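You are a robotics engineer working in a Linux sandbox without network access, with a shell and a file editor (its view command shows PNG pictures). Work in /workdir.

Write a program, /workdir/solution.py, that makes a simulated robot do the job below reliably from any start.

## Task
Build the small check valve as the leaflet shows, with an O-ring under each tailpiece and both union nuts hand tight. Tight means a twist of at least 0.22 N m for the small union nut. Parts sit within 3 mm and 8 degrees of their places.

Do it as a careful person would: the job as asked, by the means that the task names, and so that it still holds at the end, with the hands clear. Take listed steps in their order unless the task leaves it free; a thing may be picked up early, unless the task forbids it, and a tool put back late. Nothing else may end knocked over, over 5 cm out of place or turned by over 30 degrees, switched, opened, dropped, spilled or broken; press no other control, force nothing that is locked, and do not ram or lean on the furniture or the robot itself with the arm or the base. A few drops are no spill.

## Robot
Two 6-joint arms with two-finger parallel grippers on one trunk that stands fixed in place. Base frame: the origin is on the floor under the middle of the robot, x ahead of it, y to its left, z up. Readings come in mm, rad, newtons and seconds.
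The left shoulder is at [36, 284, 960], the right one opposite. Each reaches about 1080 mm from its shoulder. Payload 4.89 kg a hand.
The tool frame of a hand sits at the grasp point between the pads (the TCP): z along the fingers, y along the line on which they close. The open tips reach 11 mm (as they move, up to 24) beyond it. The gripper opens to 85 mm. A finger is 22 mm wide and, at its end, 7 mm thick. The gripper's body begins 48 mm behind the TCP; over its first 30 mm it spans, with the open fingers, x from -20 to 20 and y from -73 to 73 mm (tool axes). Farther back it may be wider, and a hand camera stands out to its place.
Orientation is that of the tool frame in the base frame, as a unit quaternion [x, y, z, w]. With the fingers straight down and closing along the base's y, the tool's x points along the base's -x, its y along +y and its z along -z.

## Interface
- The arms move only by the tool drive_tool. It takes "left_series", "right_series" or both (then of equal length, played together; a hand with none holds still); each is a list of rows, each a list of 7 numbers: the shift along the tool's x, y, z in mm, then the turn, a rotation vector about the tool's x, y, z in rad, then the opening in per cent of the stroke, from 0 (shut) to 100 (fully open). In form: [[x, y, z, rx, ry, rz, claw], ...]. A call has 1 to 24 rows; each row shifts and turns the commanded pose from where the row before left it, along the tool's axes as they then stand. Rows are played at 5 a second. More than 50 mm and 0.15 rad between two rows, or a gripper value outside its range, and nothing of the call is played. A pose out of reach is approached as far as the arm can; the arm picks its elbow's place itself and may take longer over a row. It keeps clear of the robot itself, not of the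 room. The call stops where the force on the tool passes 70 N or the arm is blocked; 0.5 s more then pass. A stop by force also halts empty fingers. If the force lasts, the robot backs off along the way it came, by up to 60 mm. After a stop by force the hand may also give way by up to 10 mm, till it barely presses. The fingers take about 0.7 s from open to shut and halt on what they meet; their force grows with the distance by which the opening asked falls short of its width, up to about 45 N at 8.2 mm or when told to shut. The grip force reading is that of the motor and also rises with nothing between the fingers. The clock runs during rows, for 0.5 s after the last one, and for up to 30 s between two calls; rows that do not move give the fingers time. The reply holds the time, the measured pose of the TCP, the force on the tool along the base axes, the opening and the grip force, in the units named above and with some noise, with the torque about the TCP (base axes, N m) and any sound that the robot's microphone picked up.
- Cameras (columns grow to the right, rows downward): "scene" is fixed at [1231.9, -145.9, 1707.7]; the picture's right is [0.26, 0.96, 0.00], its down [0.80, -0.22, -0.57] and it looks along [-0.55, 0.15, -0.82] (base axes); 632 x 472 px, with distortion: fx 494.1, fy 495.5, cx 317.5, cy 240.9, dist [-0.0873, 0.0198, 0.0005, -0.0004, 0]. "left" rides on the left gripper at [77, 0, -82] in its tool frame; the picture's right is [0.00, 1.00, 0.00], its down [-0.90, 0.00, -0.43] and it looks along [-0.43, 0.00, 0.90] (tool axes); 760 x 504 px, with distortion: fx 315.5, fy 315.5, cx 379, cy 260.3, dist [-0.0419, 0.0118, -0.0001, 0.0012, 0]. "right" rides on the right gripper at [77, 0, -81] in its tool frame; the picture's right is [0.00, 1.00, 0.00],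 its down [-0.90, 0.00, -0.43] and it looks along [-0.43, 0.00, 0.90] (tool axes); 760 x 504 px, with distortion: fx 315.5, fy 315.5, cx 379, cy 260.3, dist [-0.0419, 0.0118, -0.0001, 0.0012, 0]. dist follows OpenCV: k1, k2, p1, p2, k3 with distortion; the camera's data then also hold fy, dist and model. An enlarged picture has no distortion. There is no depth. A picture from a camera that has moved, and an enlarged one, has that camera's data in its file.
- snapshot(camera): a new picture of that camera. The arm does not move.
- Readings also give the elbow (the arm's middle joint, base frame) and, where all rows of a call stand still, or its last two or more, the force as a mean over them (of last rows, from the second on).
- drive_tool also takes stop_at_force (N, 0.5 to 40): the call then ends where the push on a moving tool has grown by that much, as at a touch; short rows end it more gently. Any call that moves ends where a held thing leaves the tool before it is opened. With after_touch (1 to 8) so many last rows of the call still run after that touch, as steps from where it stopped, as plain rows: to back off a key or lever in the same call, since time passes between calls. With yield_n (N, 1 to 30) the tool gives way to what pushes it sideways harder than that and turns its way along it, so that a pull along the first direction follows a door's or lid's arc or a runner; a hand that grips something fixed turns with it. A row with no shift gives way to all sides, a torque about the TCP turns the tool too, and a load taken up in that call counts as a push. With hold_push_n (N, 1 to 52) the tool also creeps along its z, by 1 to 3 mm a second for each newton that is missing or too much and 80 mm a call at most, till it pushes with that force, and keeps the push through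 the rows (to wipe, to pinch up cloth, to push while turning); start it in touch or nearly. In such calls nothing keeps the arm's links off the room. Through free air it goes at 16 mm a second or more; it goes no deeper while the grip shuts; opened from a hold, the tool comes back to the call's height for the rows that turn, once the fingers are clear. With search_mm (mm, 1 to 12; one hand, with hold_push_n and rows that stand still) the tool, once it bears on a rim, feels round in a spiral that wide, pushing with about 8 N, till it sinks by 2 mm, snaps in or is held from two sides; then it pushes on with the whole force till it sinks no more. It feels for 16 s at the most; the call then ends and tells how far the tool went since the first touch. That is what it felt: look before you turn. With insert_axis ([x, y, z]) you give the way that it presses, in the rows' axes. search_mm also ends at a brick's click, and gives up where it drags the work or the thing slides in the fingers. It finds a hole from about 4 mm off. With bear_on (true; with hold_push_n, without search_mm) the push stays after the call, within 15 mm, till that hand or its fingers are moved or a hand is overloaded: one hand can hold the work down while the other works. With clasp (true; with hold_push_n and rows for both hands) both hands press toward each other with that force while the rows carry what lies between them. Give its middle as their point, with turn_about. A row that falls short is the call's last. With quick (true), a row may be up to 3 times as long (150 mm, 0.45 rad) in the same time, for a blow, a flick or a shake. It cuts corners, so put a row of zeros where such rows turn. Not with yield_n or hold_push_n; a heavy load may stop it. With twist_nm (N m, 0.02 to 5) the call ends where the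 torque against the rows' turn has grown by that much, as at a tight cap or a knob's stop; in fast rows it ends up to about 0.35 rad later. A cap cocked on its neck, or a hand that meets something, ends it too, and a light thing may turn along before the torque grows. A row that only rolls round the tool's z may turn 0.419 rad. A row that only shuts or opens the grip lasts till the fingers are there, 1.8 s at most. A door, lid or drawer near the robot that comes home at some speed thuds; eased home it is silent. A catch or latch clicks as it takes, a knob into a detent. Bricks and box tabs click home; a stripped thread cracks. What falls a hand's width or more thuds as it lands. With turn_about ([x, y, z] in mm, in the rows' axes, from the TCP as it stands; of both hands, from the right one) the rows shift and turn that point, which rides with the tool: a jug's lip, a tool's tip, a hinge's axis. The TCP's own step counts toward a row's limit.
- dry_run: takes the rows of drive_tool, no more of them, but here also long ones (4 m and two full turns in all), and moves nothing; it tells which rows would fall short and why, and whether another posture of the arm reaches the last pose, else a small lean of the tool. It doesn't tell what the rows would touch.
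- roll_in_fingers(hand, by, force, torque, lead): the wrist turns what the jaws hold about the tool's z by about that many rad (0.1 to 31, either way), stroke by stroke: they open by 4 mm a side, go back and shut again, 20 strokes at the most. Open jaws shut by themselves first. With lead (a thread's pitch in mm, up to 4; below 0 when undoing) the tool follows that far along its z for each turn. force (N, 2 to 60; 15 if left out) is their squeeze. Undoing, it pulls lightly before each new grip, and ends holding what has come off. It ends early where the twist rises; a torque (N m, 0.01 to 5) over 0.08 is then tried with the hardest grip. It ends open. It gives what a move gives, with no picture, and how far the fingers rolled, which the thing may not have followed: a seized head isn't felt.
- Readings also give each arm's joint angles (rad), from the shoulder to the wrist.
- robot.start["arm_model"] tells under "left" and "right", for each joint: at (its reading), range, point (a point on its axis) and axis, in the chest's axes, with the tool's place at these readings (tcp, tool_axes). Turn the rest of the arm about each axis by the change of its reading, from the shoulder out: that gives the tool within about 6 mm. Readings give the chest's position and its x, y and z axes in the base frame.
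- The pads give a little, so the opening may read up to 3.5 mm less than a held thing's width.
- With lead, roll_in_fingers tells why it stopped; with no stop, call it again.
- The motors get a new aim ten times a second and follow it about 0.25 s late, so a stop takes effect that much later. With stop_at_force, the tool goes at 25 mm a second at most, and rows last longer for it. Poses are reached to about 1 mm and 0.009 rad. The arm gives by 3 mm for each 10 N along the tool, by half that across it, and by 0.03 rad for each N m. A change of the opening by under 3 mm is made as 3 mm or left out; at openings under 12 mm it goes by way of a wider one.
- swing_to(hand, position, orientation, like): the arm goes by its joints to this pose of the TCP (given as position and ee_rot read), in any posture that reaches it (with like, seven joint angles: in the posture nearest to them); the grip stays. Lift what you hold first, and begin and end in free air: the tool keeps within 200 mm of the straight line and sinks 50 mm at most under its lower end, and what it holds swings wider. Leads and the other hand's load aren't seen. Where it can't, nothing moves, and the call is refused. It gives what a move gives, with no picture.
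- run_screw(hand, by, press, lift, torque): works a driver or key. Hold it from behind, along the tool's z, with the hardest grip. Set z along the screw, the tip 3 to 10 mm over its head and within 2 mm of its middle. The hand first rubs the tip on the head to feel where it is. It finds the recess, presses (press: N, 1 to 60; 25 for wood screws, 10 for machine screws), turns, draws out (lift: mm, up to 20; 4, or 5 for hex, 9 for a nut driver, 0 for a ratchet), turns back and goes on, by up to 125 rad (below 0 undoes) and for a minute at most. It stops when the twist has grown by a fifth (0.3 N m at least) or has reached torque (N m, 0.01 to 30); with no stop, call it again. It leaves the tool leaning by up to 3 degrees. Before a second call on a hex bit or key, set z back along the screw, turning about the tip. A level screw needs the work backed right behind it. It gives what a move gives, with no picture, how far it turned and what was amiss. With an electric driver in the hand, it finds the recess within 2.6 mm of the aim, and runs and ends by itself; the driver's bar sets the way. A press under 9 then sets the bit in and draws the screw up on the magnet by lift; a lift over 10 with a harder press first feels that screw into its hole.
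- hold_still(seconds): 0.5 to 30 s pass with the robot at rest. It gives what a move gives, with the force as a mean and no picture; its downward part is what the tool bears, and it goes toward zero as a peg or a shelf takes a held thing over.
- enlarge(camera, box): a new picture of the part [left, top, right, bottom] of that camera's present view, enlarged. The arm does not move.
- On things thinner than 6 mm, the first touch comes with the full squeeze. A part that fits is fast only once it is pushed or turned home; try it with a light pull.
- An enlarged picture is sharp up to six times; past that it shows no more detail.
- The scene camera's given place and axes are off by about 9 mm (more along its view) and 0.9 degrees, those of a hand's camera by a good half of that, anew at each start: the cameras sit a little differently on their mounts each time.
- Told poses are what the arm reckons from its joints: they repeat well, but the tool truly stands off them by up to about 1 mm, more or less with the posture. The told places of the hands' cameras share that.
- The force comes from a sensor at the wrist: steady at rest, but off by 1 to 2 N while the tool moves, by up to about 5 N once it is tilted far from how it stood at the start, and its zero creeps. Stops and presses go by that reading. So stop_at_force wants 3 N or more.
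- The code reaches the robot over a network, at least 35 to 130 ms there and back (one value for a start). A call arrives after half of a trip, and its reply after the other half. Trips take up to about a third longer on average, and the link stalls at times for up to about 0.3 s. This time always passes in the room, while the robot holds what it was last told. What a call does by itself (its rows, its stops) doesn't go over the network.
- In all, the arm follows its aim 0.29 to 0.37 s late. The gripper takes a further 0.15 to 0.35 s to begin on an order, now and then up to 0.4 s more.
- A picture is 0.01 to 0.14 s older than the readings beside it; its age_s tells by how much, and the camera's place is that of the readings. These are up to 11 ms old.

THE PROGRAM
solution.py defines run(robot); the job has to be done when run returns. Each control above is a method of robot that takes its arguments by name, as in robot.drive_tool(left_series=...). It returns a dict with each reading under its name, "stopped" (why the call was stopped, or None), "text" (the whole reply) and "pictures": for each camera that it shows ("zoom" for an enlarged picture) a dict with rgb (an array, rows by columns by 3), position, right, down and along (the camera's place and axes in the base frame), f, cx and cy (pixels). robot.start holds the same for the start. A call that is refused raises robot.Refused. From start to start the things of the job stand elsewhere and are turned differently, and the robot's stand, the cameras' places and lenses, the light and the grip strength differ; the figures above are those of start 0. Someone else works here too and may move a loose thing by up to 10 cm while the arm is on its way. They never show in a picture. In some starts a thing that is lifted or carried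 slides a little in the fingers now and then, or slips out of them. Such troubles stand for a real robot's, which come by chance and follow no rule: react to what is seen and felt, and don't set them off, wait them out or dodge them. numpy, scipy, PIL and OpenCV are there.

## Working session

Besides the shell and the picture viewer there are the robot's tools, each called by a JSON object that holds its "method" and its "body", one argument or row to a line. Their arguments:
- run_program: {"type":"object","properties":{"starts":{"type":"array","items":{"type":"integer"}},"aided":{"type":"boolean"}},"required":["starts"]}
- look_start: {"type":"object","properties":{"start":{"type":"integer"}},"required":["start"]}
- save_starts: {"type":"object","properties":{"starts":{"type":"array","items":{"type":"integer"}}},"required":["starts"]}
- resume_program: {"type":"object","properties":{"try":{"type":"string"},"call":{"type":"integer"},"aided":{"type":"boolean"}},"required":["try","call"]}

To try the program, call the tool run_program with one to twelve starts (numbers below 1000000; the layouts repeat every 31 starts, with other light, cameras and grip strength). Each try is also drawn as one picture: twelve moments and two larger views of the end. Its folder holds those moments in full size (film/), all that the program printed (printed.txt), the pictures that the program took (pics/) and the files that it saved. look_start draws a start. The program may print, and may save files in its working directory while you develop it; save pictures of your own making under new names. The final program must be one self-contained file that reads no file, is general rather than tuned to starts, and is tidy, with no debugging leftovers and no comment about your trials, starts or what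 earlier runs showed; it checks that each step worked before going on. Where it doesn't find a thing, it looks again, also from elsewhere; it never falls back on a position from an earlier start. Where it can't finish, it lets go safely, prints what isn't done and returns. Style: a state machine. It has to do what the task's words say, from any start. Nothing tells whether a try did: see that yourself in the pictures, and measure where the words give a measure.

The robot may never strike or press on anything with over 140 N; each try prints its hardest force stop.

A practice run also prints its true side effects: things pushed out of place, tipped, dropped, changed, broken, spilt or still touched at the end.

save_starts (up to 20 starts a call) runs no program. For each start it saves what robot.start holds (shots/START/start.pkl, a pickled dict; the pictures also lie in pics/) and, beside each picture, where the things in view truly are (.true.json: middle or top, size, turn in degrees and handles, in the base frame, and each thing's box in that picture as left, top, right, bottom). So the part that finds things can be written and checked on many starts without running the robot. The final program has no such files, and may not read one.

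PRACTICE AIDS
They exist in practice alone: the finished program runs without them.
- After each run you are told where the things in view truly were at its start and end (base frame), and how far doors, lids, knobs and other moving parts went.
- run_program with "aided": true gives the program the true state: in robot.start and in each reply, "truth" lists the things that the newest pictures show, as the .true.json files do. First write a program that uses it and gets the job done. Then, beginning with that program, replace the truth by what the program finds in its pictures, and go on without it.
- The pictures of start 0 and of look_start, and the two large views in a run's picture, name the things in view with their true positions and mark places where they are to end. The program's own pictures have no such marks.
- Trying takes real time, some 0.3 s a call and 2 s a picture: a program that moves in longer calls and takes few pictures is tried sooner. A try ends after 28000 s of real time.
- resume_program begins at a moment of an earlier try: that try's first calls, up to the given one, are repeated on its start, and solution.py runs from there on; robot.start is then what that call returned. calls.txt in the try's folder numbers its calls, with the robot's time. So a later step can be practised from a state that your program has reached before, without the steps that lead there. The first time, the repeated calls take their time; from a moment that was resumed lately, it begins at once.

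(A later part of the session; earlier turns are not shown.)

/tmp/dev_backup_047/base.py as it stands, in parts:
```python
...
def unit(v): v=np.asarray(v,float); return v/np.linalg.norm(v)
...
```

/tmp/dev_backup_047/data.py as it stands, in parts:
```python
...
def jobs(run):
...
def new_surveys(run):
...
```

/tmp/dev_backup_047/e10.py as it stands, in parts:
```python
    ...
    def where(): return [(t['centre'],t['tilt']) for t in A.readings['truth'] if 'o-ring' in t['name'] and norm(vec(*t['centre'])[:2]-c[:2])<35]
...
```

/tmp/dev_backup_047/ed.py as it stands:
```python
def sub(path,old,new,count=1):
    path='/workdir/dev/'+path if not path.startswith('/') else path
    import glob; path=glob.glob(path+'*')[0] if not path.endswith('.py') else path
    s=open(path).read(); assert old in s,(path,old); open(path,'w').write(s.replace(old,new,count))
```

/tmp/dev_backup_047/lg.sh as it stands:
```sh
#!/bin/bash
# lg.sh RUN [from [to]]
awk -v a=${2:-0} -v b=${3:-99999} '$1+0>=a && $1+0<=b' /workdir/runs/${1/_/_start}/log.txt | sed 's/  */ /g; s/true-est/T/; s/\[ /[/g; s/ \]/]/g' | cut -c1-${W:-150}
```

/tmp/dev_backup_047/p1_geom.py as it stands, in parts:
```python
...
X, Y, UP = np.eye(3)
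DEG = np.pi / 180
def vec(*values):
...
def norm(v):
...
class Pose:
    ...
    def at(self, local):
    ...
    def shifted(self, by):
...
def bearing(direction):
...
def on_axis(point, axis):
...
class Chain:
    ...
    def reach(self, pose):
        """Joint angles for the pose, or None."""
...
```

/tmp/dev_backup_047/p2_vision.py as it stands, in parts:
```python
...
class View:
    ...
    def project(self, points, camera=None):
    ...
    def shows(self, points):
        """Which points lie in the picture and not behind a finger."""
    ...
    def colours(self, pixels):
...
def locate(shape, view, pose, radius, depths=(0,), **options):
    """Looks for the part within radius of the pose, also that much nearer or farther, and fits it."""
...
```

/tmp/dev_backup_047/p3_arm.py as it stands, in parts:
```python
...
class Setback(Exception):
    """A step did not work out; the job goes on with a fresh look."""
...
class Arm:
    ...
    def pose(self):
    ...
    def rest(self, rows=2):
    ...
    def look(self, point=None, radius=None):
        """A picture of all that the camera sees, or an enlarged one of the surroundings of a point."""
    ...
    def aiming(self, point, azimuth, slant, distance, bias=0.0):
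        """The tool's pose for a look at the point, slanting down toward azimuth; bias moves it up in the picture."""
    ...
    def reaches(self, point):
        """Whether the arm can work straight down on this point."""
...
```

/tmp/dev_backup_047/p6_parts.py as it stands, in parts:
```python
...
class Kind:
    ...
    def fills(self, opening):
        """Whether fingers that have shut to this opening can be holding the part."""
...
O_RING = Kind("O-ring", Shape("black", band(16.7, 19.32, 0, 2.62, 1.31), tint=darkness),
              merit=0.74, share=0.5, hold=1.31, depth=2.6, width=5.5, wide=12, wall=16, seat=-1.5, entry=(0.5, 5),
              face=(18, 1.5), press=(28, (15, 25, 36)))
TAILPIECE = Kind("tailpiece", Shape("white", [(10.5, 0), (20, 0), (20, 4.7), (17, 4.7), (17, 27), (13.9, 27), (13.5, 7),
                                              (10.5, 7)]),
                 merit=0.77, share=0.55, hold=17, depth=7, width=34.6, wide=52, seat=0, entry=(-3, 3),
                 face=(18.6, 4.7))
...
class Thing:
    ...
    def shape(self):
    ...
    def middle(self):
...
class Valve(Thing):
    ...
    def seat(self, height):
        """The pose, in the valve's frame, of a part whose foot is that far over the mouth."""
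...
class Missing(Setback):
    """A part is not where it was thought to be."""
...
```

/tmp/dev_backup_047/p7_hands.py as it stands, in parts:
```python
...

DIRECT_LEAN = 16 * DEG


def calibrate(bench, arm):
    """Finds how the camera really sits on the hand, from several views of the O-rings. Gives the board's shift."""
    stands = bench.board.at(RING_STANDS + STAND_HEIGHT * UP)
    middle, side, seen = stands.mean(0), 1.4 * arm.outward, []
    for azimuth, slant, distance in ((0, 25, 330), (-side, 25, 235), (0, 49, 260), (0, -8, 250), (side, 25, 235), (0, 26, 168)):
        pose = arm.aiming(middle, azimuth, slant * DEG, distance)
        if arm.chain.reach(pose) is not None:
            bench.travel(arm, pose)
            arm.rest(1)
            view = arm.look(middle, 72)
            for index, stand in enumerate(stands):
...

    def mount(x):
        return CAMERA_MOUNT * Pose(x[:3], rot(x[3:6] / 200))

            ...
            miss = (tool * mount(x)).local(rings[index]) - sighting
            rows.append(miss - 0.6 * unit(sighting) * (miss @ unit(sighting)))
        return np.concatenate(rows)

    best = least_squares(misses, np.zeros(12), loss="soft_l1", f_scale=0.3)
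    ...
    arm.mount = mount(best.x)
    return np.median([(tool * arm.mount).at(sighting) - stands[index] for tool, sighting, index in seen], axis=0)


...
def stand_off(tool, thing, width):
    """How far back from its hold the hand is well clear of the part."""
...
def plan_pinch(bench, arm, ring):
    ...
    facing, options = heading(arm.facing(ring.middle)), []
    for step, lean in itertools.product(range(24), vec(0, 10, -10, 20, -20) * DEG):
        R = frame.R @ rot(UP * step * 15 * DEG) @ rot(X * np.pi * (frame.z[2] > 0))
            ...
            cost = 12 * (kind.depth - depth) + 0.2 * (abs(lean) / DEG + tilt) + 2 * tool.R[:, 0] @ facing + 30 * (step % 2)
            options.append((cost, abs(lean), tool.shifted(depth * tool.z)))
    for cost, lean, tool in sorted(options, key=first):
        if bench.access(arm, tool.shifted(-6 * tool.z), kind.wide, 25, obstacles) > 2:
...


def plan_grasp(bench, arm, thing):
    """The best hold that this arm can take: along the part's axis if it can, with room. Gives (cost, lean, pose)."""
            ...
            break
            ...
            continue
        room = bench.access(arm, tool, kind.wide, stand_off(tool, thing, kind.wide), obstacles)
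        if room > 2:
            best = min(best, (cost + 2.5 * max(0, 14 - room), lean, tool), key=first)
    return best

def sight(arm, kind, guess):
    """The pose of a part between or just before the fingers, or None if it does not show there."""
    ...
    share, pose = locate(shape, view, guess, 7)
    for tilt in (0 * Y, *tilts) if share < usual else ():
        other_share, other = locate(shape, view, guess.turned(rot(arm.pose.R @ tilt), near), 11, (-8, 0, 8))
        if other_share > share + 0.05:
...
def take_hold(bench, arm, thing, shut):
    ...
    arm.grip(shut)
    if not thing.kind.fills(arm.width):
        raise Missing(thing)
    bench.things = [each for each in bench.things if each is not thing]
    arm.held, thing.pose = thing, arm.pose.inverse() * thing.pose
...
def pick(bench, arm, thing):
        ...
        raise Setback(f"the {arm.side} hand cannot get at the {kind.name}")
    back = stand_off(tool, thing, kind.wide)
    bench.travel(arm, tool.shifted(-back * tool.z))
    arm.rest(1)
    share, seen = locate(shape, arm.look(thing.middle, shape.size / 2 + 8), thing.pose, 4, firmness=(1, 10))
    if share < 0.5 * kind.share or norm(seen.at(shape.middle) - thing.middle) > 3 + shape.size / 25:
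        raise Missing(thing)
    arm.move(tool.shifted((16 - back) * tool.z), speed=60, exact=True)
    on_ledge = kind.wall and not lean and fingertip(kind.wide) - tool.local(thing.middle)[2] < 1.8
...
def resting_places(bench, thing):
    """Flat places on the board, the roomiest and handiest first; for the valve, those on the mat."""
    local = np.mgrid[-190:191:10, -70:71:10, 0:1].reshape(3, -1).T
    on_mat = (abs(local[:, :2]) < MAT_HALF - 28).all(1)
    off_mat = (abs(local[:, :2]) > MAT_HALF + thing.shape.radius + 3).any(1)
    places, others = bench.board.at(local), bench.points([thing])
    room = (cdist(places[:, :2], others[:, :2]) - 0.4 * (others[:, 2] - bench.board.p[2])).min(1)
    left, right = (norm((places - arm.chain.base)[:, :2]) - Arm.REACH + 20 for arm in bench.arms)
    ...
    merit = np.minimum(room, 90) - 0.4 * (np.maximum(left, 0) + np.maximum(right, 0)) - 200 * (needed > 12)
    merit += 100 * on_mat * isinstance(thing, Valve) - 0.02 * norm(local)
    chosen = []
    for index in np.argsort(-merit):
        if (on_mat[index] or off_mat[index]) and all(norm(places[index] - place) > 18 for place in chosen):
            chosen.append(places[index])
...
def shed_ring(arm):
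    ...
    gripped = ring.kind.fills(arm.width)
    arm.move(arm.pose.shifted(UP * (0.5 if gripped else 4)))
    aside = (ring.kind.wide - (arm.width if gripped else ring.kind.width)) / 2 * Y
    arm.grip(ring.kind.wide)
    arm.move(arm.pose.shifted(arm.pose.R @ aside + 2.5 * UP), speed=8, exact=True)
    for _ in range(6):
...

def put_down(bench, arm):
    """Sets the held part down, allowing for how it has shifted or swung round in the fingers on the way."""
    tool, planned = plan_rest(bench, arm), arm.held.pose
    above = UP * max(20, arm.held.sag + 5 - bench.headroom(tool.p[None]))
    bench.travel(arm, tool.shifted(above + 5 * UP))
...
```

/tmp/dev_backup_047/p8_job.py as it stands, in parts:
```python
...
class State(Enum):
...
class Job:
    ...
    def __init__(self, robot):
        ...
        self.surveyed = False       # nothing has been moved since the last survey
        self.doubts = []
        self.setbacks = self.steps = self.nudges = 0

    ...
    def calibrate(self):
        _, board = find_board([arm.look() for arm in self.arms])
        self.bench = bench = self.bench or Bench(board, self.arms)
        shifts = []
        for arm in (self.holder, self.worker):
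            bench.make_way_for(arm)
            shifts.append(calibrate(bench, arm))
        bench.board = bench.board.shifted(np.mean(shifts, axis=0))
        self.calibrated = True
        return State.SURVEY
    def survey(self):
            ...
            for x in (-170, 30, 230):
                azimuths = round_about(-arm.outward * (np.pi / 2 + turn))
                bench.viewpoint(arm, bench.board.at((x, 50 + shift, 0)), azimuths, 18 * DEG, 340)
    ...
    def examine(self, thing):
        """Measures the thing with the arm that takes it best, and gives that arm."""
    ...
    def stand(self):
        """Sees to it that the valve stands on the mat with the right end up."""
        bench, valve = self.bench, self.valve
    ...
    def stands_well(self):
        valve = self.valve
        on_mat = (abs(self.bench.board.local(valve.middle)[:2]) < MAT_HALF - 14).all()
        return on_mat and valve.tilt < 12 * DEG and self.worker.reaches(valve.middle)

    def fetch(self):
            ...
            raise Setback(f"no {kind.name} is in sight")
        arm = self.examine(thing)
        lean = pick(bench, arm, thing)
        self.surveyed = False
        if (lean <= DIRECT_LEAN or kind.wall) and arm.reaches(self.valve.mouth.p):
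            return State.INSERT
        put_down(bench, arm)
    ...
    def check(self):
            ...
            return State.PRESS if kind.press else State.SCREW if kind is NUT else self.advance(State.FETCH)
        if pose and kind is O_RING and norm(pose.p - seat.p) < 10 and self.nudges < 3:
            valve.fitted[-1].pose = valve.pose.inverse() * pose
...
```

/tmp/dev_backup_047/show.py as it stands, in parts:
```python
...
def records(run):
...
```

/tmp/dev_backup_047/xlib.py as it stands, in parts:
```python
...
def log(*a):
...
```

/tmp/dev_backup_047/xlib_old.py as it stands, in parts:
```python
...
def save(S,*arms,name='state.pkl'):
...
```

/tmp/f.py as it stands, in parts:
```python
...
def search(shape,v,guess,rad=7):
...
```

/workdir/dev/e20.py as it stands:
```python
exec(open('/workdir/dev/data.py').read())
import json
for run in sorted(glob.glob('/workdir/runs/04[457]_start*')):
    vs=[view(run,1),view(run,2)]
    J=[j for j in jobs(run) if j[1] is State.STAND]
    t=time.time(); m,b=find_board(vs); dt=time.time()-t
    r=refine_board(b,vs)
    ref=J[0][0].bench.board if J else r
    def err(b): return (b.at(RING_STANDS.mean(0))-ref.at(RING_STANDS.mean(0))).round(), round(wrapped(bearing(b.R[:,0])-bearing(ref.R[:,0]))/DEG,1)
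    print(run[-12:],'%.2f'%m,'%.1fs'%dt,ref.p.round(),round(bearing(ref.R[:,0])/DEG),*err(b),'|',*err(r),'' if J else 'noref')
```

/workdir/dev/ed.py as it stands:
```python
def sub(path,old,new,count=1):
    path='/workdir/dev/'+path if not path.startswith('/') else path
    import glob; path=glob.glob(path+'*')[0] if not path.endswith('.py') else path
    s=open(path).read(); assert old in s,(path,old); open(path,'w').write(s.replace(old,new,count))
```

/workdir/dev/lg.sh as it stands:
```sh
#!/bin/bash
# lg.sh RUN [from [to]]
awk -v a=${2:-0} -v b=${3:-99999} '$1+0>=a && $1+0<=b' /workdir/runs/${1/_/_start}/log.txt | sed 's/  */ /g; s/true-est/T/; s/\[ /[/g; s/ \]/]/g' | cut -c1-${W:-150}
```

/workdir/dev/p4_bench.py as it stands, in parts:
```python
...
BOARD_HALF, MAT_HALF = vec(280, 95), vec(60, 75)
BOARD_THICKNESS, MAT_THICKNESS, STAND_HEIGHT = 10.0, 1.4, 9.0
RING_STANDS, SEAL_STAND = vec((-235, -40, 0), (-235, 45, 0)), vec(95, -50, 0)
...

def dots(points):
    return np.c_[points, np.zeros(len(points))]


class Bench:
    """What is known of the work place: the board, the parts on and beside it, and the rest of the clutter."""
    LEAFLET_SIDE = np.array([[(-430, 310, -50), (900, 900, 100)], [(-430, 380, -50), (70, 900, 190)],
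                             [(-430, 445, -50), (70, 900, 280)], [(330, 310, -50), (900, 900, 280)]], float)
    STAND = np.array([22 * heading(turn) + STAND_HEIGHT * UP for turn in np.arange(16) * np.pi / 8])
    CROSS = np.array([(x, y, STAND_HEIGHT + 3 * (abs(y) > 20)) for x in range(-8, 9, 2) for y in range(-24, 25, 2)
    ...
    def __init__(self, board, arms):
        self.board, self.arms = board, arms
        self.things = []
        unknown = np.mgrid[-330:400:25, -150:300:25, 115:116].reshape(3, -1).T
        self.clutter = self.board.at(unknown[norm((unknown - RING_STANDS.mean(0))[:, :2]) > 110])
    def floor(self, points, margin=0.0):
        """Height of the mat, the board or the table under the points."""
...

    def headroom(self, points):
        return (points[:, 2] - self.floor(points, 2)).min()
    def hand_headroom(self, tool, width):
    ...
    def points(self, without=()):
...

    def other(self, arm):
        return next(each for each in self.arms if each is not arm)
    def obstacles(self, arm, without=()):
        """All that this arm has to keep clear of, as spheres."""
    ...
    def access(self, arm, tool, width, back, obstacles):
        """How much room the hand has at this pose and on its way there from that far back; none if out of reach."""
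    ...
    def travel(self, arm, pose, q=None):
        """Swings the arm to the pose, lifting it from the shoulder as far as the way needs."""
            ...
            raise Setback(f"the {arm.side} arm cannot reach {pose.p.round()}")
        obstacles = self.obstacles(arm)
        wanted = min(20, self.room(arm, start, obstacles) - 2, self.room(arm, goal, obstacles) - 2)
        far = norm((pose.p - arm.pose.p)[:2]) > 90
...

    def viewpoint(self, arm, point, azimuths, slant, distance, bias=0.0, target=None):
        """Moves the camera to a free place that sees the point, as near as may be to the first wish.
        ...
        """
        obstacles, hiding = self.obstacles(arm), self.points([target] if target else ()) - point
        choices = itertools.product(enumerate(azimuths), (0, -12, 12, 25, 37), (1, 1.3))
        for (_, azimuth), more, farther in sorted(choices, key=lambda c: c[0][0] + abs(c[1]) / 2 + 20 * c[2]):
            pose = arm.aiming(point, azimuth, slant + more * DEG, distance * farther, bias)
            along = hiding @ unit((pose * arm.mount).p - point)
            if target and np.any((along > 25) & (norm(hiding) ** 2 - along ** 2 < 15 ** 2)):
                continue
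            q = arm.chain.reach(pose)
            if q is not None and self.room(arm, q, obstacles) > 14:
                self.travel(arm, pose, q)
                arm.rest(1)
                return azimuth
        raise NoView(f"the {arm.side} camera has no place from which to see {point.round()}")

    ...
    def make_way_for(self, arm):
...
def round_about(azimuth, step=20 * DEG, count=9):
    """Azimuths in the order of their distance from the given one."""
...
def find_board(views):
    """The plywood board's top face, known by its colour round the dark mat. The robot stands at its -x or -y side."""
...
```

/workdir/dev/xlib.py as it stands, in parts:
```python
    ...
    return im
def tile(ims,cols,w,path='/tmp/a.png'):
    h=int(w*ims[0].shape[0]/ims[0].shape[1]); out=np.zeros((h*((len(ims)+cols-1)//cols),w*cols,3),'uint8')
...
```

```bash
cd /workdir; sed -i "s#^    vs=\[view#    if not os.path.exists(run+'/w002.pkl'): continue\n    vs=[view#; s#04\[457\]#0[34]?#" dev/e20.py; python3 dev/e20.py
```

```text
s/032_start0 0.57 3.5s [700. -11. 770.] 0 [-5.  6.  0.] -1.3 | [4. 1. 0.] -0.3 
s/032_start4 0.52 3.2s [700.  40. 770.] 0 [-5.  5. -0.] -1.3 | [ 2.  3. -1.] -0.5 
s/033_start0 0.57 3.2s [699. -11. 770.] 0 [-4.  6.  0.] -1.4 | [4. 1. 0.] -0.3 
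s/033_start4 0.52 3.3s [700.  40. 770.] 0 [-5.  5. -0.] -1.1 | [ 2.  3. -0.] -0.3 
/036_start37 0.63 3.3s [700. -10. 770.] 0 [  5.  -1. -10.] -1.0 | [ 2. -4. -1.] 0.0 
/036_start41 0.45 3.5s [750. -10. 770.] 0 [  5.  -2. -10.] 1.7 | [ 4.  4. -6.] -0.3 
/036_start44 0.55 3.5s [650.  39. 770.] 0 [ 0.  3. -0.] -0.6 | [ 0.  1. 10.] 0.5 
/036_start63 0.57 3.5s [750. -60. 770.] 0 [ 0.  3. 10.] -0.7 | [ 3. -4. 10.] 0.4 
/037_start62 0.56 3.3s [699. -10. 770.] 0 [  1.   9. -10.] -1.1 | [ 7.  9. -7.] -0.6 
/037_start65 0.52 3.6s [ 751. -110.  770.] 0 [ -1.  -1. -10.] -1.0 | [-3. -3. -9.] -0.2 
/037_start67 0.52 3.5s [750.  90. 770.] 0 [-10.   9.   0.] -0.9 | [-0.  4.  3.] 0.1 
/037_start68 0.41 3.5s [700.  -9. 770.] 0 [  0.  -9. -10.] 2.0 | [  5.  -3. -14.] -0.0 
/037_start69 0.58 3.4s [651.  39. 770.] 0 [-1.  5.  0.] -1.1 | [1. 0. 2.] -0.2 
/037_start70 0.42 3.5s [ 700. -111.  770.] 0 [-0. 10. -0.] -1.0 | [-4.  4.  1.] 0.3 
/037_start71 0.54 3.6s [650.  40. 770.] 0 [-5.  4. 10.] -1.0 | [-4. -3.  9.] 0.6 
/037_start72 0.54 3.4s [750.  -9. 770.] 0 [ 0.  3. -0.] -0.8 | [-3. -1.  5.] 0.2 
/037_start73 0.57 3.6s [701.  40. 770.] 0 [ 5.  4. -0.] -1.0 | [5. 1. 5.] 0.3 
/037_start74 0.55 3.5s [ 750. -111.  770.] 0 [-5.  3. -0.] -0.6 | [-6. -2.  2.] 0.6 
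/037_start77 0.52 3.6s [700.  40. 770.] 0 [ 0.  8. -0.] -0.9 | [-5.  4.  0.] 0.0 
/037_start94 0.57 3.5s [750. -60. 770.] 0 [-0.  3. -0.] -0.7 | [-3. -1.  7.] 0.2 
/038_start73 0.57 3.5s [706.  43. 775.] 0 [-1.  3. -5.] -1.3 | [0. 0. 0.] 0.0 noref
/038_start74 0.55 3.6s [ 743. -110.  772.] 0 [ 2.  6. -2.] -1.3 | [0. 0. 0.] 0.0 noref
/038_start77 0.52 3.4s [695.  44. 771.] 0 [ 5.  5. -1.] -1.0 | [0. 0. 0.] 0.0 noref
/038_start94 0.57 3.3s [747. -60. 778.] 0 [ 3.  4. -8.] -0.9 | [0. 0. 0.] 0.0 noref
/039_start73 0.57 3.3s [706.  43. 775.] 0 [-1.  3. -5.] -1.3 | [0. 0. 0.] 0.0 noref
/039_start74 0.55 3.6s [ 743. -110.  772.] 0 [ 2.  6. -2.] -1.3 | [0. 0. 0.] 0.0 noref
/039_start94 0.57 3.6s [747. -60. 778.] 0 [ 3.  4. -8.] -0.9 | [0. 0. 0.] 0.0 noref
/040_start62 0.56 3.4s [699.  -9. 770.] 0 [  1.   9. -10.] -1.3 | [ 7.  9. -7.] -0.8 
/040_start65 0.52 3.3s [ 751. -110.  770.] 0 [ -1.  -1. -10.] -1.0 | [-3. -3. -8.] -0.2 
/040_start67 0.52 3.4s [749.  90. 770.] 0 [-9.  8. -0.] -0.8 | [-0.  4.  3.] 0.1 
/040_start68 0.41 3.5s [700.  -9. 770.] 0 [  0.  -9. -10.] 2.0 | [  5.  -3. -14.] 0.1 
/040_start69 0.58 3.6s [651.  39. 770.] 0 [ 4.  5. -0.] -0.9 | [1. 0. 2.] -0.1 
/040_start70 0.42 3.6s [ 700. -111.  770.] 0 [ 1. 10. -0.] -1.0 | [-4.  4.  1.] 0.3 
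/040_start71 0.54 3.6s [650.  40. 770.] 0 [-5.  3. 10.] -0.8 | [-5. -3.  9.] 0.8 
/040_start72 0.54 3.6s [750. -10. 770.] 0 [0. 3. 0.] -0.9 | [-3.  0.  5.] 0.0 
/040_start73 0.57 3.4s [700.  40. 770.] 0 [ 5.  4. -0.] -0.9 | [5. 1. 5.] 0.4 
/040_start74 0.55 3.6s [ 750. -110.  770.] -1 [-5.  1. -0.] -0.4 | [-7. -4.  2.] 0.8 
/040_start77 0.52 3.6s [700.  40. 770.] 0 [ 0.  9. -0.] -1.0 | [-5.  4.  1.] -0.0 
/040_start94 0.57 3.3s [751. -60. 770.] 0 [-1.  4.  0.] -0.8 | [-3. -0.  8.] 0.1 
/041_start62 0.56 3.4s [706.  -4. 763.] 0 [-6.  1. -3.] -0.5 | [0. 0. 0.] 0.0 noref
/041_start65 0.52 3.5s [ 748. -113.  762.] 0 [ 2.  1. -2.] -0.8 | [0. 0. 0.] 0.0 noref
/041_start68 0.41 3.5s [705. -12. 757.] 0 [-5. -6.  3.] 2.0 | [0. 0. 0.] 0.0 noref
/041_start70 0.42 3.5s [ 696. -106.  771.] 0 [ 4.  6. -1.] -1.3 | [0. 0. 0.] 0.0 noref
/041_start73 0.57 3.6s [706.  43. 775.] 0 [-1.  3. -5.] -1.3 | [0. 0. 0.] 0.0 noref
/041_start74 0.55 3.6s [ 743. -110.  772.] 0 [ 2.  6. -2.] -1.3 | [0. 0. 0.] 0.0 noref
045_start100 0.57 3.4s [650.  39. 770.] 0 [ 5.  5. -0.] -1.0 | [5. 3. 3.] 0.1 
045_start101 0.52 3.2s [ 699. -110.  770.] 0 [-4.  4. -0.] -1.0 | [-4.  1.  6.] 0.0 
045_start103 0.52 3.3s [751. -10. 771.] 0 [-6.  4. -1.] -1.1 | [-19.   7.   9.] -0.7 
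045_start104 0.56 3.2s [699.  40. 770.] 0 [ 1. -3.  0.] -0.7 | [-5. -9.  9.] 0.8 
045_start105 0.53 3.1s [ 750. -109.  770.] 0 [ 5.  8. -0.] -1.1 | [0. 8. 1.] -0.1 
045_start107 0.55 3.2s [699. -60. 770.] 0 [1. 9. 0.] -1.0 | [-1.  3. -1.] 0.1 
045_start125 0.59 3.3s [750. -60. 770.] 0 [-0. -1. -0.] -0.9 | [-1. -5.  1.] 0.0 
/045_start93 0.55 3.1s [700. -10. 770.] 0 [  0.   8. -10.] -0.9 | [-2.  2. -4.] 0.1 
/045_start96 0.50 3.1s [ 750. -109.  770.] 0 [5. 3. 0.] -0.9 | [12. -3. -9.] -0.0 
/045_start97 0.47 3.2s [700.  40. 770.] 0 [ 0. -2. -0.] -0.7 | [ 5. -8. -2.] 0.6 
/045_start98 0.53 3.1s [750.  90. 771.] 0 [-5. -2.  9.] -0.6 | [-6. -6.  7.] 0.6 
/045_start99 0.51 3.0s [700. -10. 770.] 0 [  5. -14. -20.] 2.1 | [  4. -10. -16.] 0.3 
046_start127 0.54 2.9s [ 750. -110.  770.] 0 [ 0. -1. -0.] -0.9 | [-7. -3.  7.] 0.2 
046_start128 0.57 3.2s [700.  40. 770.] 0 [  0.   4. -10.] -0.9 | [ 1. -1. -8.] 0.0 
046_start131 0.55 3.3s [650.  40. 770.] 0 [0. 9. 0.] -1.1 | [-1.  4. -2.] -0.4 
046_start134 0.37 3.0s [751.  -9. 770.] 0 [ -1.  -2. -10.] -1.0 | [-5. -6. -4.] 0.3 
046_start135 0.48 3.1s [701.  39. 770.] 0 [ -1.   0. -10.] -1.1 | [-13.  -6.  -1.] -0.2 
046_start136 0.48 3.2s [ 751. -109.  770.] 0 [  4.   3. -10.] -0.9 | [ 4. -1. -2.] 0.4 
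046_start138 0.54 3.2s [700. -60. 771.] 0 [-5. -1. -1.] -1.0 | [-11.  -1.   9.] -0.6 
046_start158 0.50 3.1s [ 751. -109.  770.] 0 [-5.  5. 10.] -1.2 | [-5.  2.  8.] -0.7 
046_start159 0.56 3.1s [699.  40. 770.] 0 [-4.  9. 10.] -0.9 | [-10.   7.  17.] -0.1 
046_start162 0.64 3.2s [649.  39. 770.] 0 [-4. -1.  0.] -0.8 | [-5. -8. -1.] 0.2 
046_start165 0.57 3.1s [750. -10. 770.] 0 [  5.   4. -10.] -0.9 | [  3.   2. -11.] -0.5 
046_start166 0.47 3.1s [700.  40. 770.] 0 [-5.  9. 10.] -1.0 | [-2.  3.  9.] 0.1 
/047_start47 0.56 3.1s [698.  30. 750.] -1 [2. 2. 0.] -0.4 | [0. 0. 0.] 0.0 noref
/047_start48 0.52 3.2s [665. -40. 760.] -45 [ 2.  2. -0.] -0.7 | [0. 0. 0.] 0.0 noref
/047_start49 0.54 3.2s [699. -60. 770.] 0 [ 6. -2. 10.] -0.7 | [-9. -8. 12.] 0.7 
/047_start50 0.49 3.0s [700. -59. 770.] 0 [ 5. -4. -0.] 2.1 | [ 3.  1. -0.] 0.3 
/047_start51 0.54 3.2s [ 749. -111.  770.] 0 [  1.  -1. -10.] -0.9 | [ 2. -6. -6.] 0.4 
/047_start52 0.43 3.2s [800. -60. 770.] 0 [ -4.   4. -10.] -1.0 | [-11.   0.  -2.] -0.1 
/047_start53 0.44 3.2s [650.  40. 770.] 0 [-5. -2. -0.] 1.9 | [-5.  2. -0.] 0.2 
/047_start54 0.44 3.1s [ 700. -110.  770.] 0 [  5.   4. -10.] -0.9 | [  8.  -1. -10.] -0.1 
/047_start55 0.59 3.1s [668. -45. 768.] -46 [-1.  1.  2.] -0.5 | [0. 0. 0.] 0.0 noref
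/047_start56 0.60 3.2s [800. -60. 770.] 0 [  0.  -2. -10.] -0.9 | [-3. -6. -1.] 0.6 
/047_start57 0.44 3.2s [749. -10. 771.] 0 [  1.  -6. -11.] -1.1 | [  1.  -8. -11.] -0.4 
/047_start58 0.41 3.1s [701.  40. 771.] 0 [-0. -5. -1.] -1.1 | [-2. -9.  2.] -0.1 
```

```bash
cd /workdir; W=170 dev/lg.sh 047_57 | grep -n "sight TAIL\|sight NUT\|feel insert\|PRINT\|!!\|== INSERT" | sed -n 9,40p; python3 - <<'E'
import glob,re,collections,numpy as np
D=collections.defaultdict(list)
for r in sorted(glob.glob('/workdir/runs/04[57]_start*')):
    last=None
    for l in open(r+'/log.txt'):
        m=re.search(r'sight (\w+) (\d+) ([\d.]+) d\(tool\) \[(.*?)\]',l)
        if m and m.group(2)!=last:
            last=m.group(2); D[m.group(1)].append((float(m.group(3)),np.linalg.norm(np.array(m.group(4).split(),float))))
for k,v in D.items():
    v=np.array(v); print(k,len(v),'share pct',np.percentile(v[:,0],[0,5,25,50,95]).round(2),'moved pct',np.percentile(v[:,1],[50,75,90,95,100]).round(1))
E
```

```text
73:242 398s !! snap
81:263 425s == INSERT O-ring
85:273 443s feel insert False short [-0.4 -0.1 -0.1] at [735.3 53.5 898.6] w 6.3
117:308 504s !! stopped in row 15 (right hand): the force on the tool changed by as mu snap
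126:328 535s sight TAILPIECE 81 0.72 d(tool) [0.2 0.2 -0.5] [-0.4 -0.5] w 33.9 T [0.7 -0. -1.4] t0
127:328 535s == INSERT tailpiece
129:336 548s sight TAILPIECE 84 0.74 d(tool) [0. 0. -0.1] [-0.4 -0.5] w 33.9 T [0.9 0. -1.1] t0
130:338 552s feel insert True short [-0.4 -0. 3.8] at [730.3 30.3 909.2] w 33.9
139:362 594s sight NUT 90 0.83 d(tool) [0.2 -0.1 -0.6] [-8.3 0.1] w 51.9 T [0.1 -0.4 -1.2] t0
140:362 594s == INSERT union nut
142:370 608s sight NUT 93 0.82 d(tool) [0. -0. 0.] [-8.3 -0.] w 51.9 T [-0.1 -0.1 -0.6] t0
143:373 617s feel insert True short [-0.3 0.9 3.7] at [730.4 33.9 897.6] w 51.9
147:387 636s sight NUT 96 0.66 d(tool) [0.8 -0.4 -0.3] [-0. 0.1] w 64.5 T [-0.8 -0.4 -1.3] t0
148:398 653s sight NUT 97 0.61 d(tool) [0.3 0. 0.1] [0. 0.3] w 63.9 T [0. -0.2 -0.5] t0
149:407 669s sight NUT 98 0.60 d(tool) [0.2 -0.6 0.] [-0.4 0.1] w 63.6 T [-0.5 -0.4 -0.8] t0
150:416 684s sight NUT 99 0.59 d(tool) [1.1 -0.2 0.1] [-0.4 0.5] w 64.5 T [-0.5 0.1 -1.1] t0
154:440 737s !! stopped in row 20 (left hand): the torque grew by the amount asked; th 
164:448 747s PRINT nut tight at 0.38 N m
177:488 824s == INSERT O-ring
180:502 843s feel insert True short [0.1 -0. 3.9] at [719. 32.7 926.9] w 6.0
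189:518 866s !! stopped in row 15 (left hand): the force on the tool changed by as muc snap
198:542 900s sight TAILPIECE 118 0.70 d(tool) [0.1 -0.6 -1.] [0.2 -0.4] w 33.9 T [-0.5 -1.2 -0.6] t4
199:542 900s == INSERT tailpiece
201:550 912s sight TAILPIECE 121 0.54 d(tool) [4.6 1.3 -0.4] [-3.4 0.3] w 33.9 T [4.8 1.1 -6.1] t1
202:552 915s feel insert True short [-0.2 -0.1 8.2] at [734.3 11.5 940.2] w 33.9
203:554 916s sight TAILPIECE 122 0.52 d(tool) [0.4 -2.3 -1.] [-3.9 2.] w 33.9 T [3.9 3.1 -6.1] t3
205:562 926s sight TAILPIECE 125 0.58 d(tool) [-2.5 1.7 0.2] [-4.7 1.2] w 33.9 T [0.2 -2.7 -6.3] t3
206:568 933s feel insert True short [-0.4 -0.5 8.6] at [729.2 9.2 939.8] w 33.9
207:570 934s sight TAILPIECE 126 0.54 d(tool) [0.3 -0.3 0.] [-6.3 3.2] w 33.9 T [0.1 -3.1 -5.1] t1
208:570 934s PRINT insert: the tailpiece does not go onto the valve
211:573 940s sight TAILPIECE 127 0.56 d(tool) [3. 0.9 -0.4] [-7.5 1.9] w 33.9 T [4.2 -5.6 -6.2] t3
233:619 1031s PRINT fetch: no tailpiece is at [612. -85. 784.]
CAGE 42 share pct [0.78 0.8  0.82 0.82 0.86] moved pct [0.2 0.5 0.7 0.9 6. ]
BALL 41 share pct [0.65 0.71 0.78 0.85 0.93] moved pct [0.3 0.5 0.7 1.  7.4]
SEAL 38 share pct [0.98 0.98 1.   1.   1.  ] moved pct [0.2 0.8 1.1 1.2 1.3]
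CARRIER 43 share pct [0.89 0.91 0.93 0.94 0.97] moved pct [0.2 0.6 0.7 0.9 1.1]
O_RING 84 share pct [0.97 0.97 0.99 1.   1.  ] moved pct [0.3 0.8 1.2 1.3 2.4]
TAILPIECE 76 share pct [0.52 0.57 0.7  0.72 0.79] moved pct [0.5 0.7 1.2 2.7 4.8]
NUT 218 share pct [0.46 0.53 0.59 0.63 0.93] moved pct [0.5 0.9 1.3 1.6 2.5]
FIG 108 share pct [0.43 0.47 0.52 0.56 0.65] moved pct [1.  1.5 2.1 2.5 5.7]
```

```bash
cd /workdir; python3 - <<'E'
exec(open('/workdir/dev/ed.py').read())
# ---- bench
sub('p4_','''def dots(points):
    return np.c_[points, np.zeros(len(points))]
''','''def dots(points):
    return np.c_[points, np.zeros(len(points))]


def hidden(point, eye, others):
    """Whether any of the other points stands between the eye and the point."""
    along = (others - point) @ unit(eye - point)
    return np.any((along > 25) & (norm(others - point) ** 2 - along ** 2 < 15 ** 2))
''')
sub('p4_','''        self.things = []
        unknown''','''        self.things, self.holds = [], []
        unknown''')
sub('p4_','''    def headroom(self, points):''','''    def level(self, points, radius):
        """Whether a foot of this radius stands flat on the board or the mat at each of the points."""
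        return (self.floor(points, radius) == self.floor(points, -radius)) & (self.floor(points) >= self.board.p[2])

    def headroom(self, points):''')
sub('p4_','''    def other(self, arm):''','''    def tried(self, tool):
        """How often a hold like this one has been taken; to take it again means that it did not work."""
        return sum(norm(tool.p - each.p) < 12 and np.trace(tool.R.T @ each.R) > 2.5 for each in self.holds)

    def other(self, arm):''')
sub('p4_','''        obstacles, hiding = self.obstacles(arm), self.points([target] if target else ()) - point
''','''        obstacles = self.obstacles(arm)
''')
sub('p4_','''            along = hiding @ unit((pose * arm.mount).p - point)
            if target and np.any((along > 25) & (norm(hiding) ** 2 - along ** 2 < 15 ** 2)):
                continue
            q = arm.chain.reach(pose)
            if q is not None and self.room(arm, q, obstacles) > 14:
                self.travel(arm, pose, q)
                arm.rest(1)
                return azimuth
''','''            if not (target and hidden(point, (pose * arm.mount).p, self.points([target]))) and self.visit(arm, pose, obstacles):
                return azimuth
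''')
sub('p4_','''    def viewpoint(self,''','''    def visit(self, arm, pose, obstacles):
        """Comes to rest at the pose if it is in reach and has room. Tells whether it has."""
        q = arm.chain.reach(pose)
        if q is None or self.room(arm, q, obstacles) <= 14:
            return False
        self.travel(arm, pose, q)
        arm.rest(1)
        return True

    def viewpoint(self,''')
# ---- calibration
s=open('/workdir/dev/p7_hands.py').read()
a=s.index('    stands = bench.board.at(RING_STANDS'); b=s.index('    def mount(x):')
s=s[:a]+'''    stands, side, seen = bench.board.at(RING_STANDS + STAND_HEIGHT * UP), 1.4 * arm.outward, []

    def shift():
        return np.median([(tool * arm.mount).at(sighting) - stands[index] for tool, sighting, index in seen] or [0 * UP], 0)

    for azimuth, slant, distance in ((0, 25, 330), (-side, 25, 235), (0, 49, 260), (0, -8, 250), (side, 25, 235), (0, 26, 168)):
        guesses, radius = stands + shift(), 14 if seen else 26
        if bench.visit(arm, arm.aiming(guesses.mean(0), azimuth, slant * DEG, distance), bench.obstacles(arm)):
            view = arm.look(guesses.mean(0), 58 + radius)
            for index, guess in enumerate(guesses):
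                share, ring = locate(O_RING.shape, view, on_axis(guess, UP), radius, range(-28, 29, 7), firmness=(0.003, 1e3))
                if share > 0.6:
                    seen.append((view.tool, view.camera.local(ring.p), index))

'''+s[b:]
open('/workdir/dev/p7_hands.py','w').write(s)
sub('p7_','''    return np.median([(tool * arm.mount).at(sighting) - stands[index] for tool, sighting, index in seen], axis=0)
''','''    return shift()
''')
sub('p8_','''        _, board = find_board([arm.look() for arm in self.arms])
        self.bench = bench = self.bench or Bench(board, self.arms)
        shifts = []
        for arm in (self.holder, self.worker):
            bench.make_way_for(arm)
            shifts.append(calibrate(bench, arm))
        bench.board = bench.board.shifted(np.mean(shifts, axis=0))
''','''        merit, board = find_board([arm.look() for arm in self.arms])
        self.bench = bench = Bench(board, self.arms)
        if merit < 0.15:
            raise Setback("the board is not in sight")
        for arm, weight in ((self.holder, 1), (self.worker, 0.5)):
            bench.make_way_for(arm)
            bench.board = bench.board.shifted(weight * calibrate(bench, arm))
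''')
sub('p8_','round_about(-arm.outward * (np.pi / 2 + turn))','round_about(bearing(bench.board.R[:, 0]) - arm.outward * (np.pi / 2 + turn))')
# ---- grasps
sub('p7_','vec(0, 10, -10, 20, -20) * DEG','vec(0, 10, -10) * DEG')
sub('p7_','''            options.append((cost, abs(lean), tool.shifted(depth * tool.z)))
''','''            straddles = np.ptp(bench.floor(tool.at(PINCH_FOOTPRINT))) > 0 and bench.hand_headroom(tool, kind.wide) < 4
            options.append((cost + 15 * (straddles + bench.tried(tool)), abs(lean), tool.shifted(depth * tool.z)))
''')
sub('p7_','''DIRECT_LEAN = 16 * DEG
''','''DIRECT_LEAN = 16 * DEG
PINCH_FOOTPRINT = np.mgrid[-12:13:24, -15:16:30, 24:25].reshape(3, -1).T
''')
sub('p7_','''        room = bench.access(arm, tool, kind.wide, stand_off(tool, thing, kind.wide), obstacles)
        if room > 2:
            best = min(best, (cost + 2.5 * max(0, 14 - room), lean, tool), key=first)
''','''        back = stand_off(tool, thing, kind.wide)
        room = bench.access(arm, tool, kind.wide, back, obstacles)
        if room > 2:
            blind = hidden(thing.middle, tool.at(arm.mount.p - back * UP), obstacles[:, :3])
            best = min(best, (cost + 2.5 * max(0, 14 - room) + 6 * (blind + bench.tried(tool)), lean, tool), key=first)
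''')
sub('p7_','''    for tilt in (0 * Y, *tilts) if share < usual else ():
''','''    slid = norm(pose.at(shape.middle) - guess.at(shape.middle)) > 1.5
    for tilt in (0 * Y, *tilts) if share < usual or slid else ():
''')
sub('p7_','''    if not thing.kind.fills(arm.width):
        raise Missing(thing)
''','''    if not thing.kind.fills(arm.width):
        raise Setback(f"the fingers have not caught the {thing.kind.name}")
''')
sub('p7_','''    share, seen = locate(shape, arm.look(thing.middle, shape.size / 2 + 8), thing.pose, 4, firmness=(1, 10))
    if share < 0.5 * kind.share or norm(seen.at(shape.middle) - thing.middle) > 3 + shape.size / 25:
        raise Missing(thing)
''','''    view = arm.look(thing.middle, shape.size / 2 + 8)
    share, seen = locate(shape, view, thing.pose, 4, firmness=(1, 10))
    gone = share < 0.5 * kind.share or norm(seen.at(thing.shape.middle) - thing.middle) > 3 + shape.size / 25
    if gone and not hidden(thing.middle, view.camera.p, bench.points([thing])):
        raise Setback(f"the {kind.name} is no longer at {thing.middle.round()}")
    bench.holds.append(tool)
''')
# ---- resting places
sub('p7_','''the roomiest and handiest first; for the valve, those on the mat."""
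    local = np.mgrid[-190:191:10, -70:71:10, 0:1].reshape(3, -1).T
    on_mat = (abs(local[:, :2]) < MAT_HALF - 28).all(1)
    off_mat = (abs(local[:, :2]) > MAT_HALF + thing.shape.radius + 3).any(1)
    places, others = bench.board.at(local), bench.points([thing])
''','''the roomiest and handiest first; the valve prefers the mat."""
    places = bench.board.at(np.mgrid[-190:191:10, -70:71:10, 0:1].reshape(3, -1).T)
    places, others = places[bench.level(places, max(thing.shape.radius + 3, 24))], bench.points([thing])
    on_mat = bench.floor(places) > bench.board.p[2]
''')
sub('p7_','''    merit += 100 * on_mat * isinstance(thing, Valve) - 0.02 * norm(local)
''','''    merit += 35 * on_mat * isinstance(thing, Valve) - 0.02 * norm(places - bench.board.p)
''')
sub('p7_','''        if (on_mat[index] or off_mat[index]) and all(norm(places[index] - place) > 18 for place in chosen):''','''        if all(norm(places[index] - place) > 18 for place in chosen):''')
sub('p7_','UP * (0.5 if gripped else 4)','UP * (1.2 if gripped else 4)')
sub('p7_','arm.pose.R @ aside + 2.5 * UP','arm.pose.R @ aside + 2 * UP')
# ---- job
sub('p8_','''        self.doubts = []
''','''        self.cramped = True         # the valve has to go to the roomiest place
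        self.doubts = []
''')
sub('p8_','''stands on the mat with the right end up."""''','''stands flat on the board, out of the way and with the right end up."""''')
sub('p8_','''                put_down(bench, arm)
                return State.STAND
''','''                put_down(bench, arm)
                self.cramped = False
                return State.STAND
''')
sub('p8_','''        on_mat = (abs(self.bench.board.local(valve.middle)[:2]) < MAT_HALF - 14).all()
        return on_mat and valve.tilt < 12 * DEG and self.worker.reaches(valve.middle)
''','''        upright = valve.tilt < 12 * DEG and self.bench.level(valve.middle, 14)
        return upright and not self.cramped and self.worker.reaches(valve.middle)
''')
sub('p8_','''        arm = self.examine(thing)
        lean = pick''','''        arm = self.examine(thing)
        if not plan_grasp(bench, arm, thing)[2] and norm((thing.middle - self.valve.middle)[:2]) < 80:
            self.cramped = True
            return State.STAND
        lean = pick''')
sub('p8_','''norm(pose.p - seat.p) < 10 and self.nudges < 3:''','''norm((pose.p - seat.p)[:2]) < 3.3 and self.nudges < 3:''')
E
grep -n "mat" dev/p8_job.py; cat > /tmp/t.py <<'E'
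exec(open('/workdir/dev/data.py').read())
run='/workdir/runs/047_start57'
R=[r for r in records(run) if r['views']==[121]][0]
v=view(run,121)
class A: pose=v.tool; look=staticmethod(lambda *a:v)
t=time.time(); p=sight(A,TAILPIECE,R['args'][1]); print(time.time()-t,(p.at(TAILPIECE.shape.middle)-R['args'][1].at(TAILPIECE.shape.middle))@v.tool.R,p.z,p.at(TAILPIECE.shape.middle),[t['centre'] for t in R['truth'] if 'tail' in t['name']])
E
python3 /tmp/t.py
```

```text
335:        """Runs the nut most of the way down while a push keeps the valve from turning on the mat."""
405:        """The holder rolls the valve over; the other hand takes its upper end and stands it on the mat again."""
0.21154260635375977 [0.46 0.19 4.29] [0.02 0.01 1.  ] [730.45  10.76 934.42] [[731.0, 11.0, 933.0], [731.0, 11.0, 785.0]]
```

```bash
cd /workdir; python3 - <<'E'
exec(open('/workdir/dev/ed.py').read())
sub('p7_','''    bench.holds.append(tool)
''','')
sub('p7_','''    back = stand_off(tool, thing, kind.wide)
    bench.travel(arm, tool.shifted(-back * tool.z))
''','''    bench.holds.append(tool)
    back = stand_off(tool, thing, kind.wide)
    bench.travel(arm, tool.shifted(-back * tool.z))
''')
sub('p8_','keeps the valve from turning on the mat.','keeps the valve from turning.')
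sub('p8_','stands it on the mat again.','stands it down again.')
exec(open('/workdir/dev/data.py').read())
ims=[]
for run in ('047_start52','047_start49','045_start97'):
    run='/workdir/runs/'+run
    job,vs=next(new_surveys(run)); b=[j for j in jobs(run) if j[1] is State.STAND][0][0].bench.board
    g=np.dstack(np.meshgrid(np.arange(-300,300,.5),np.arange(110,-110,-.5),[0])).reshape(440,1200,3)
    P=b.at(g); acc=[np.where(v.shows(P[::8,::8]).repeat(8,0).repeat(8,1)[...,None],v.colours(v.project(P)),np.nan) for v in vs]
    im=np.nan_to_num(np.nanmedian(acc,0)).clip(0,255).astype('uint8')
    for x in range(-300,300,50): cv2.putText(im,str(x),(2*(x+300),12),0,.4,(255,0,0),1); cv2.line(im,(2*(x+300),0),(2*(x+300),20),(255,0,0))
    for y in range(-100,101,50): cv2.putText(im,str(y),(0,2*(110-y)),0,.4,(255,0,0),1)
    ims.append(im)
Image.fromarray(np.vstack(ims)).save('/tmp/a.png')
E
```

```text
(no output)
```

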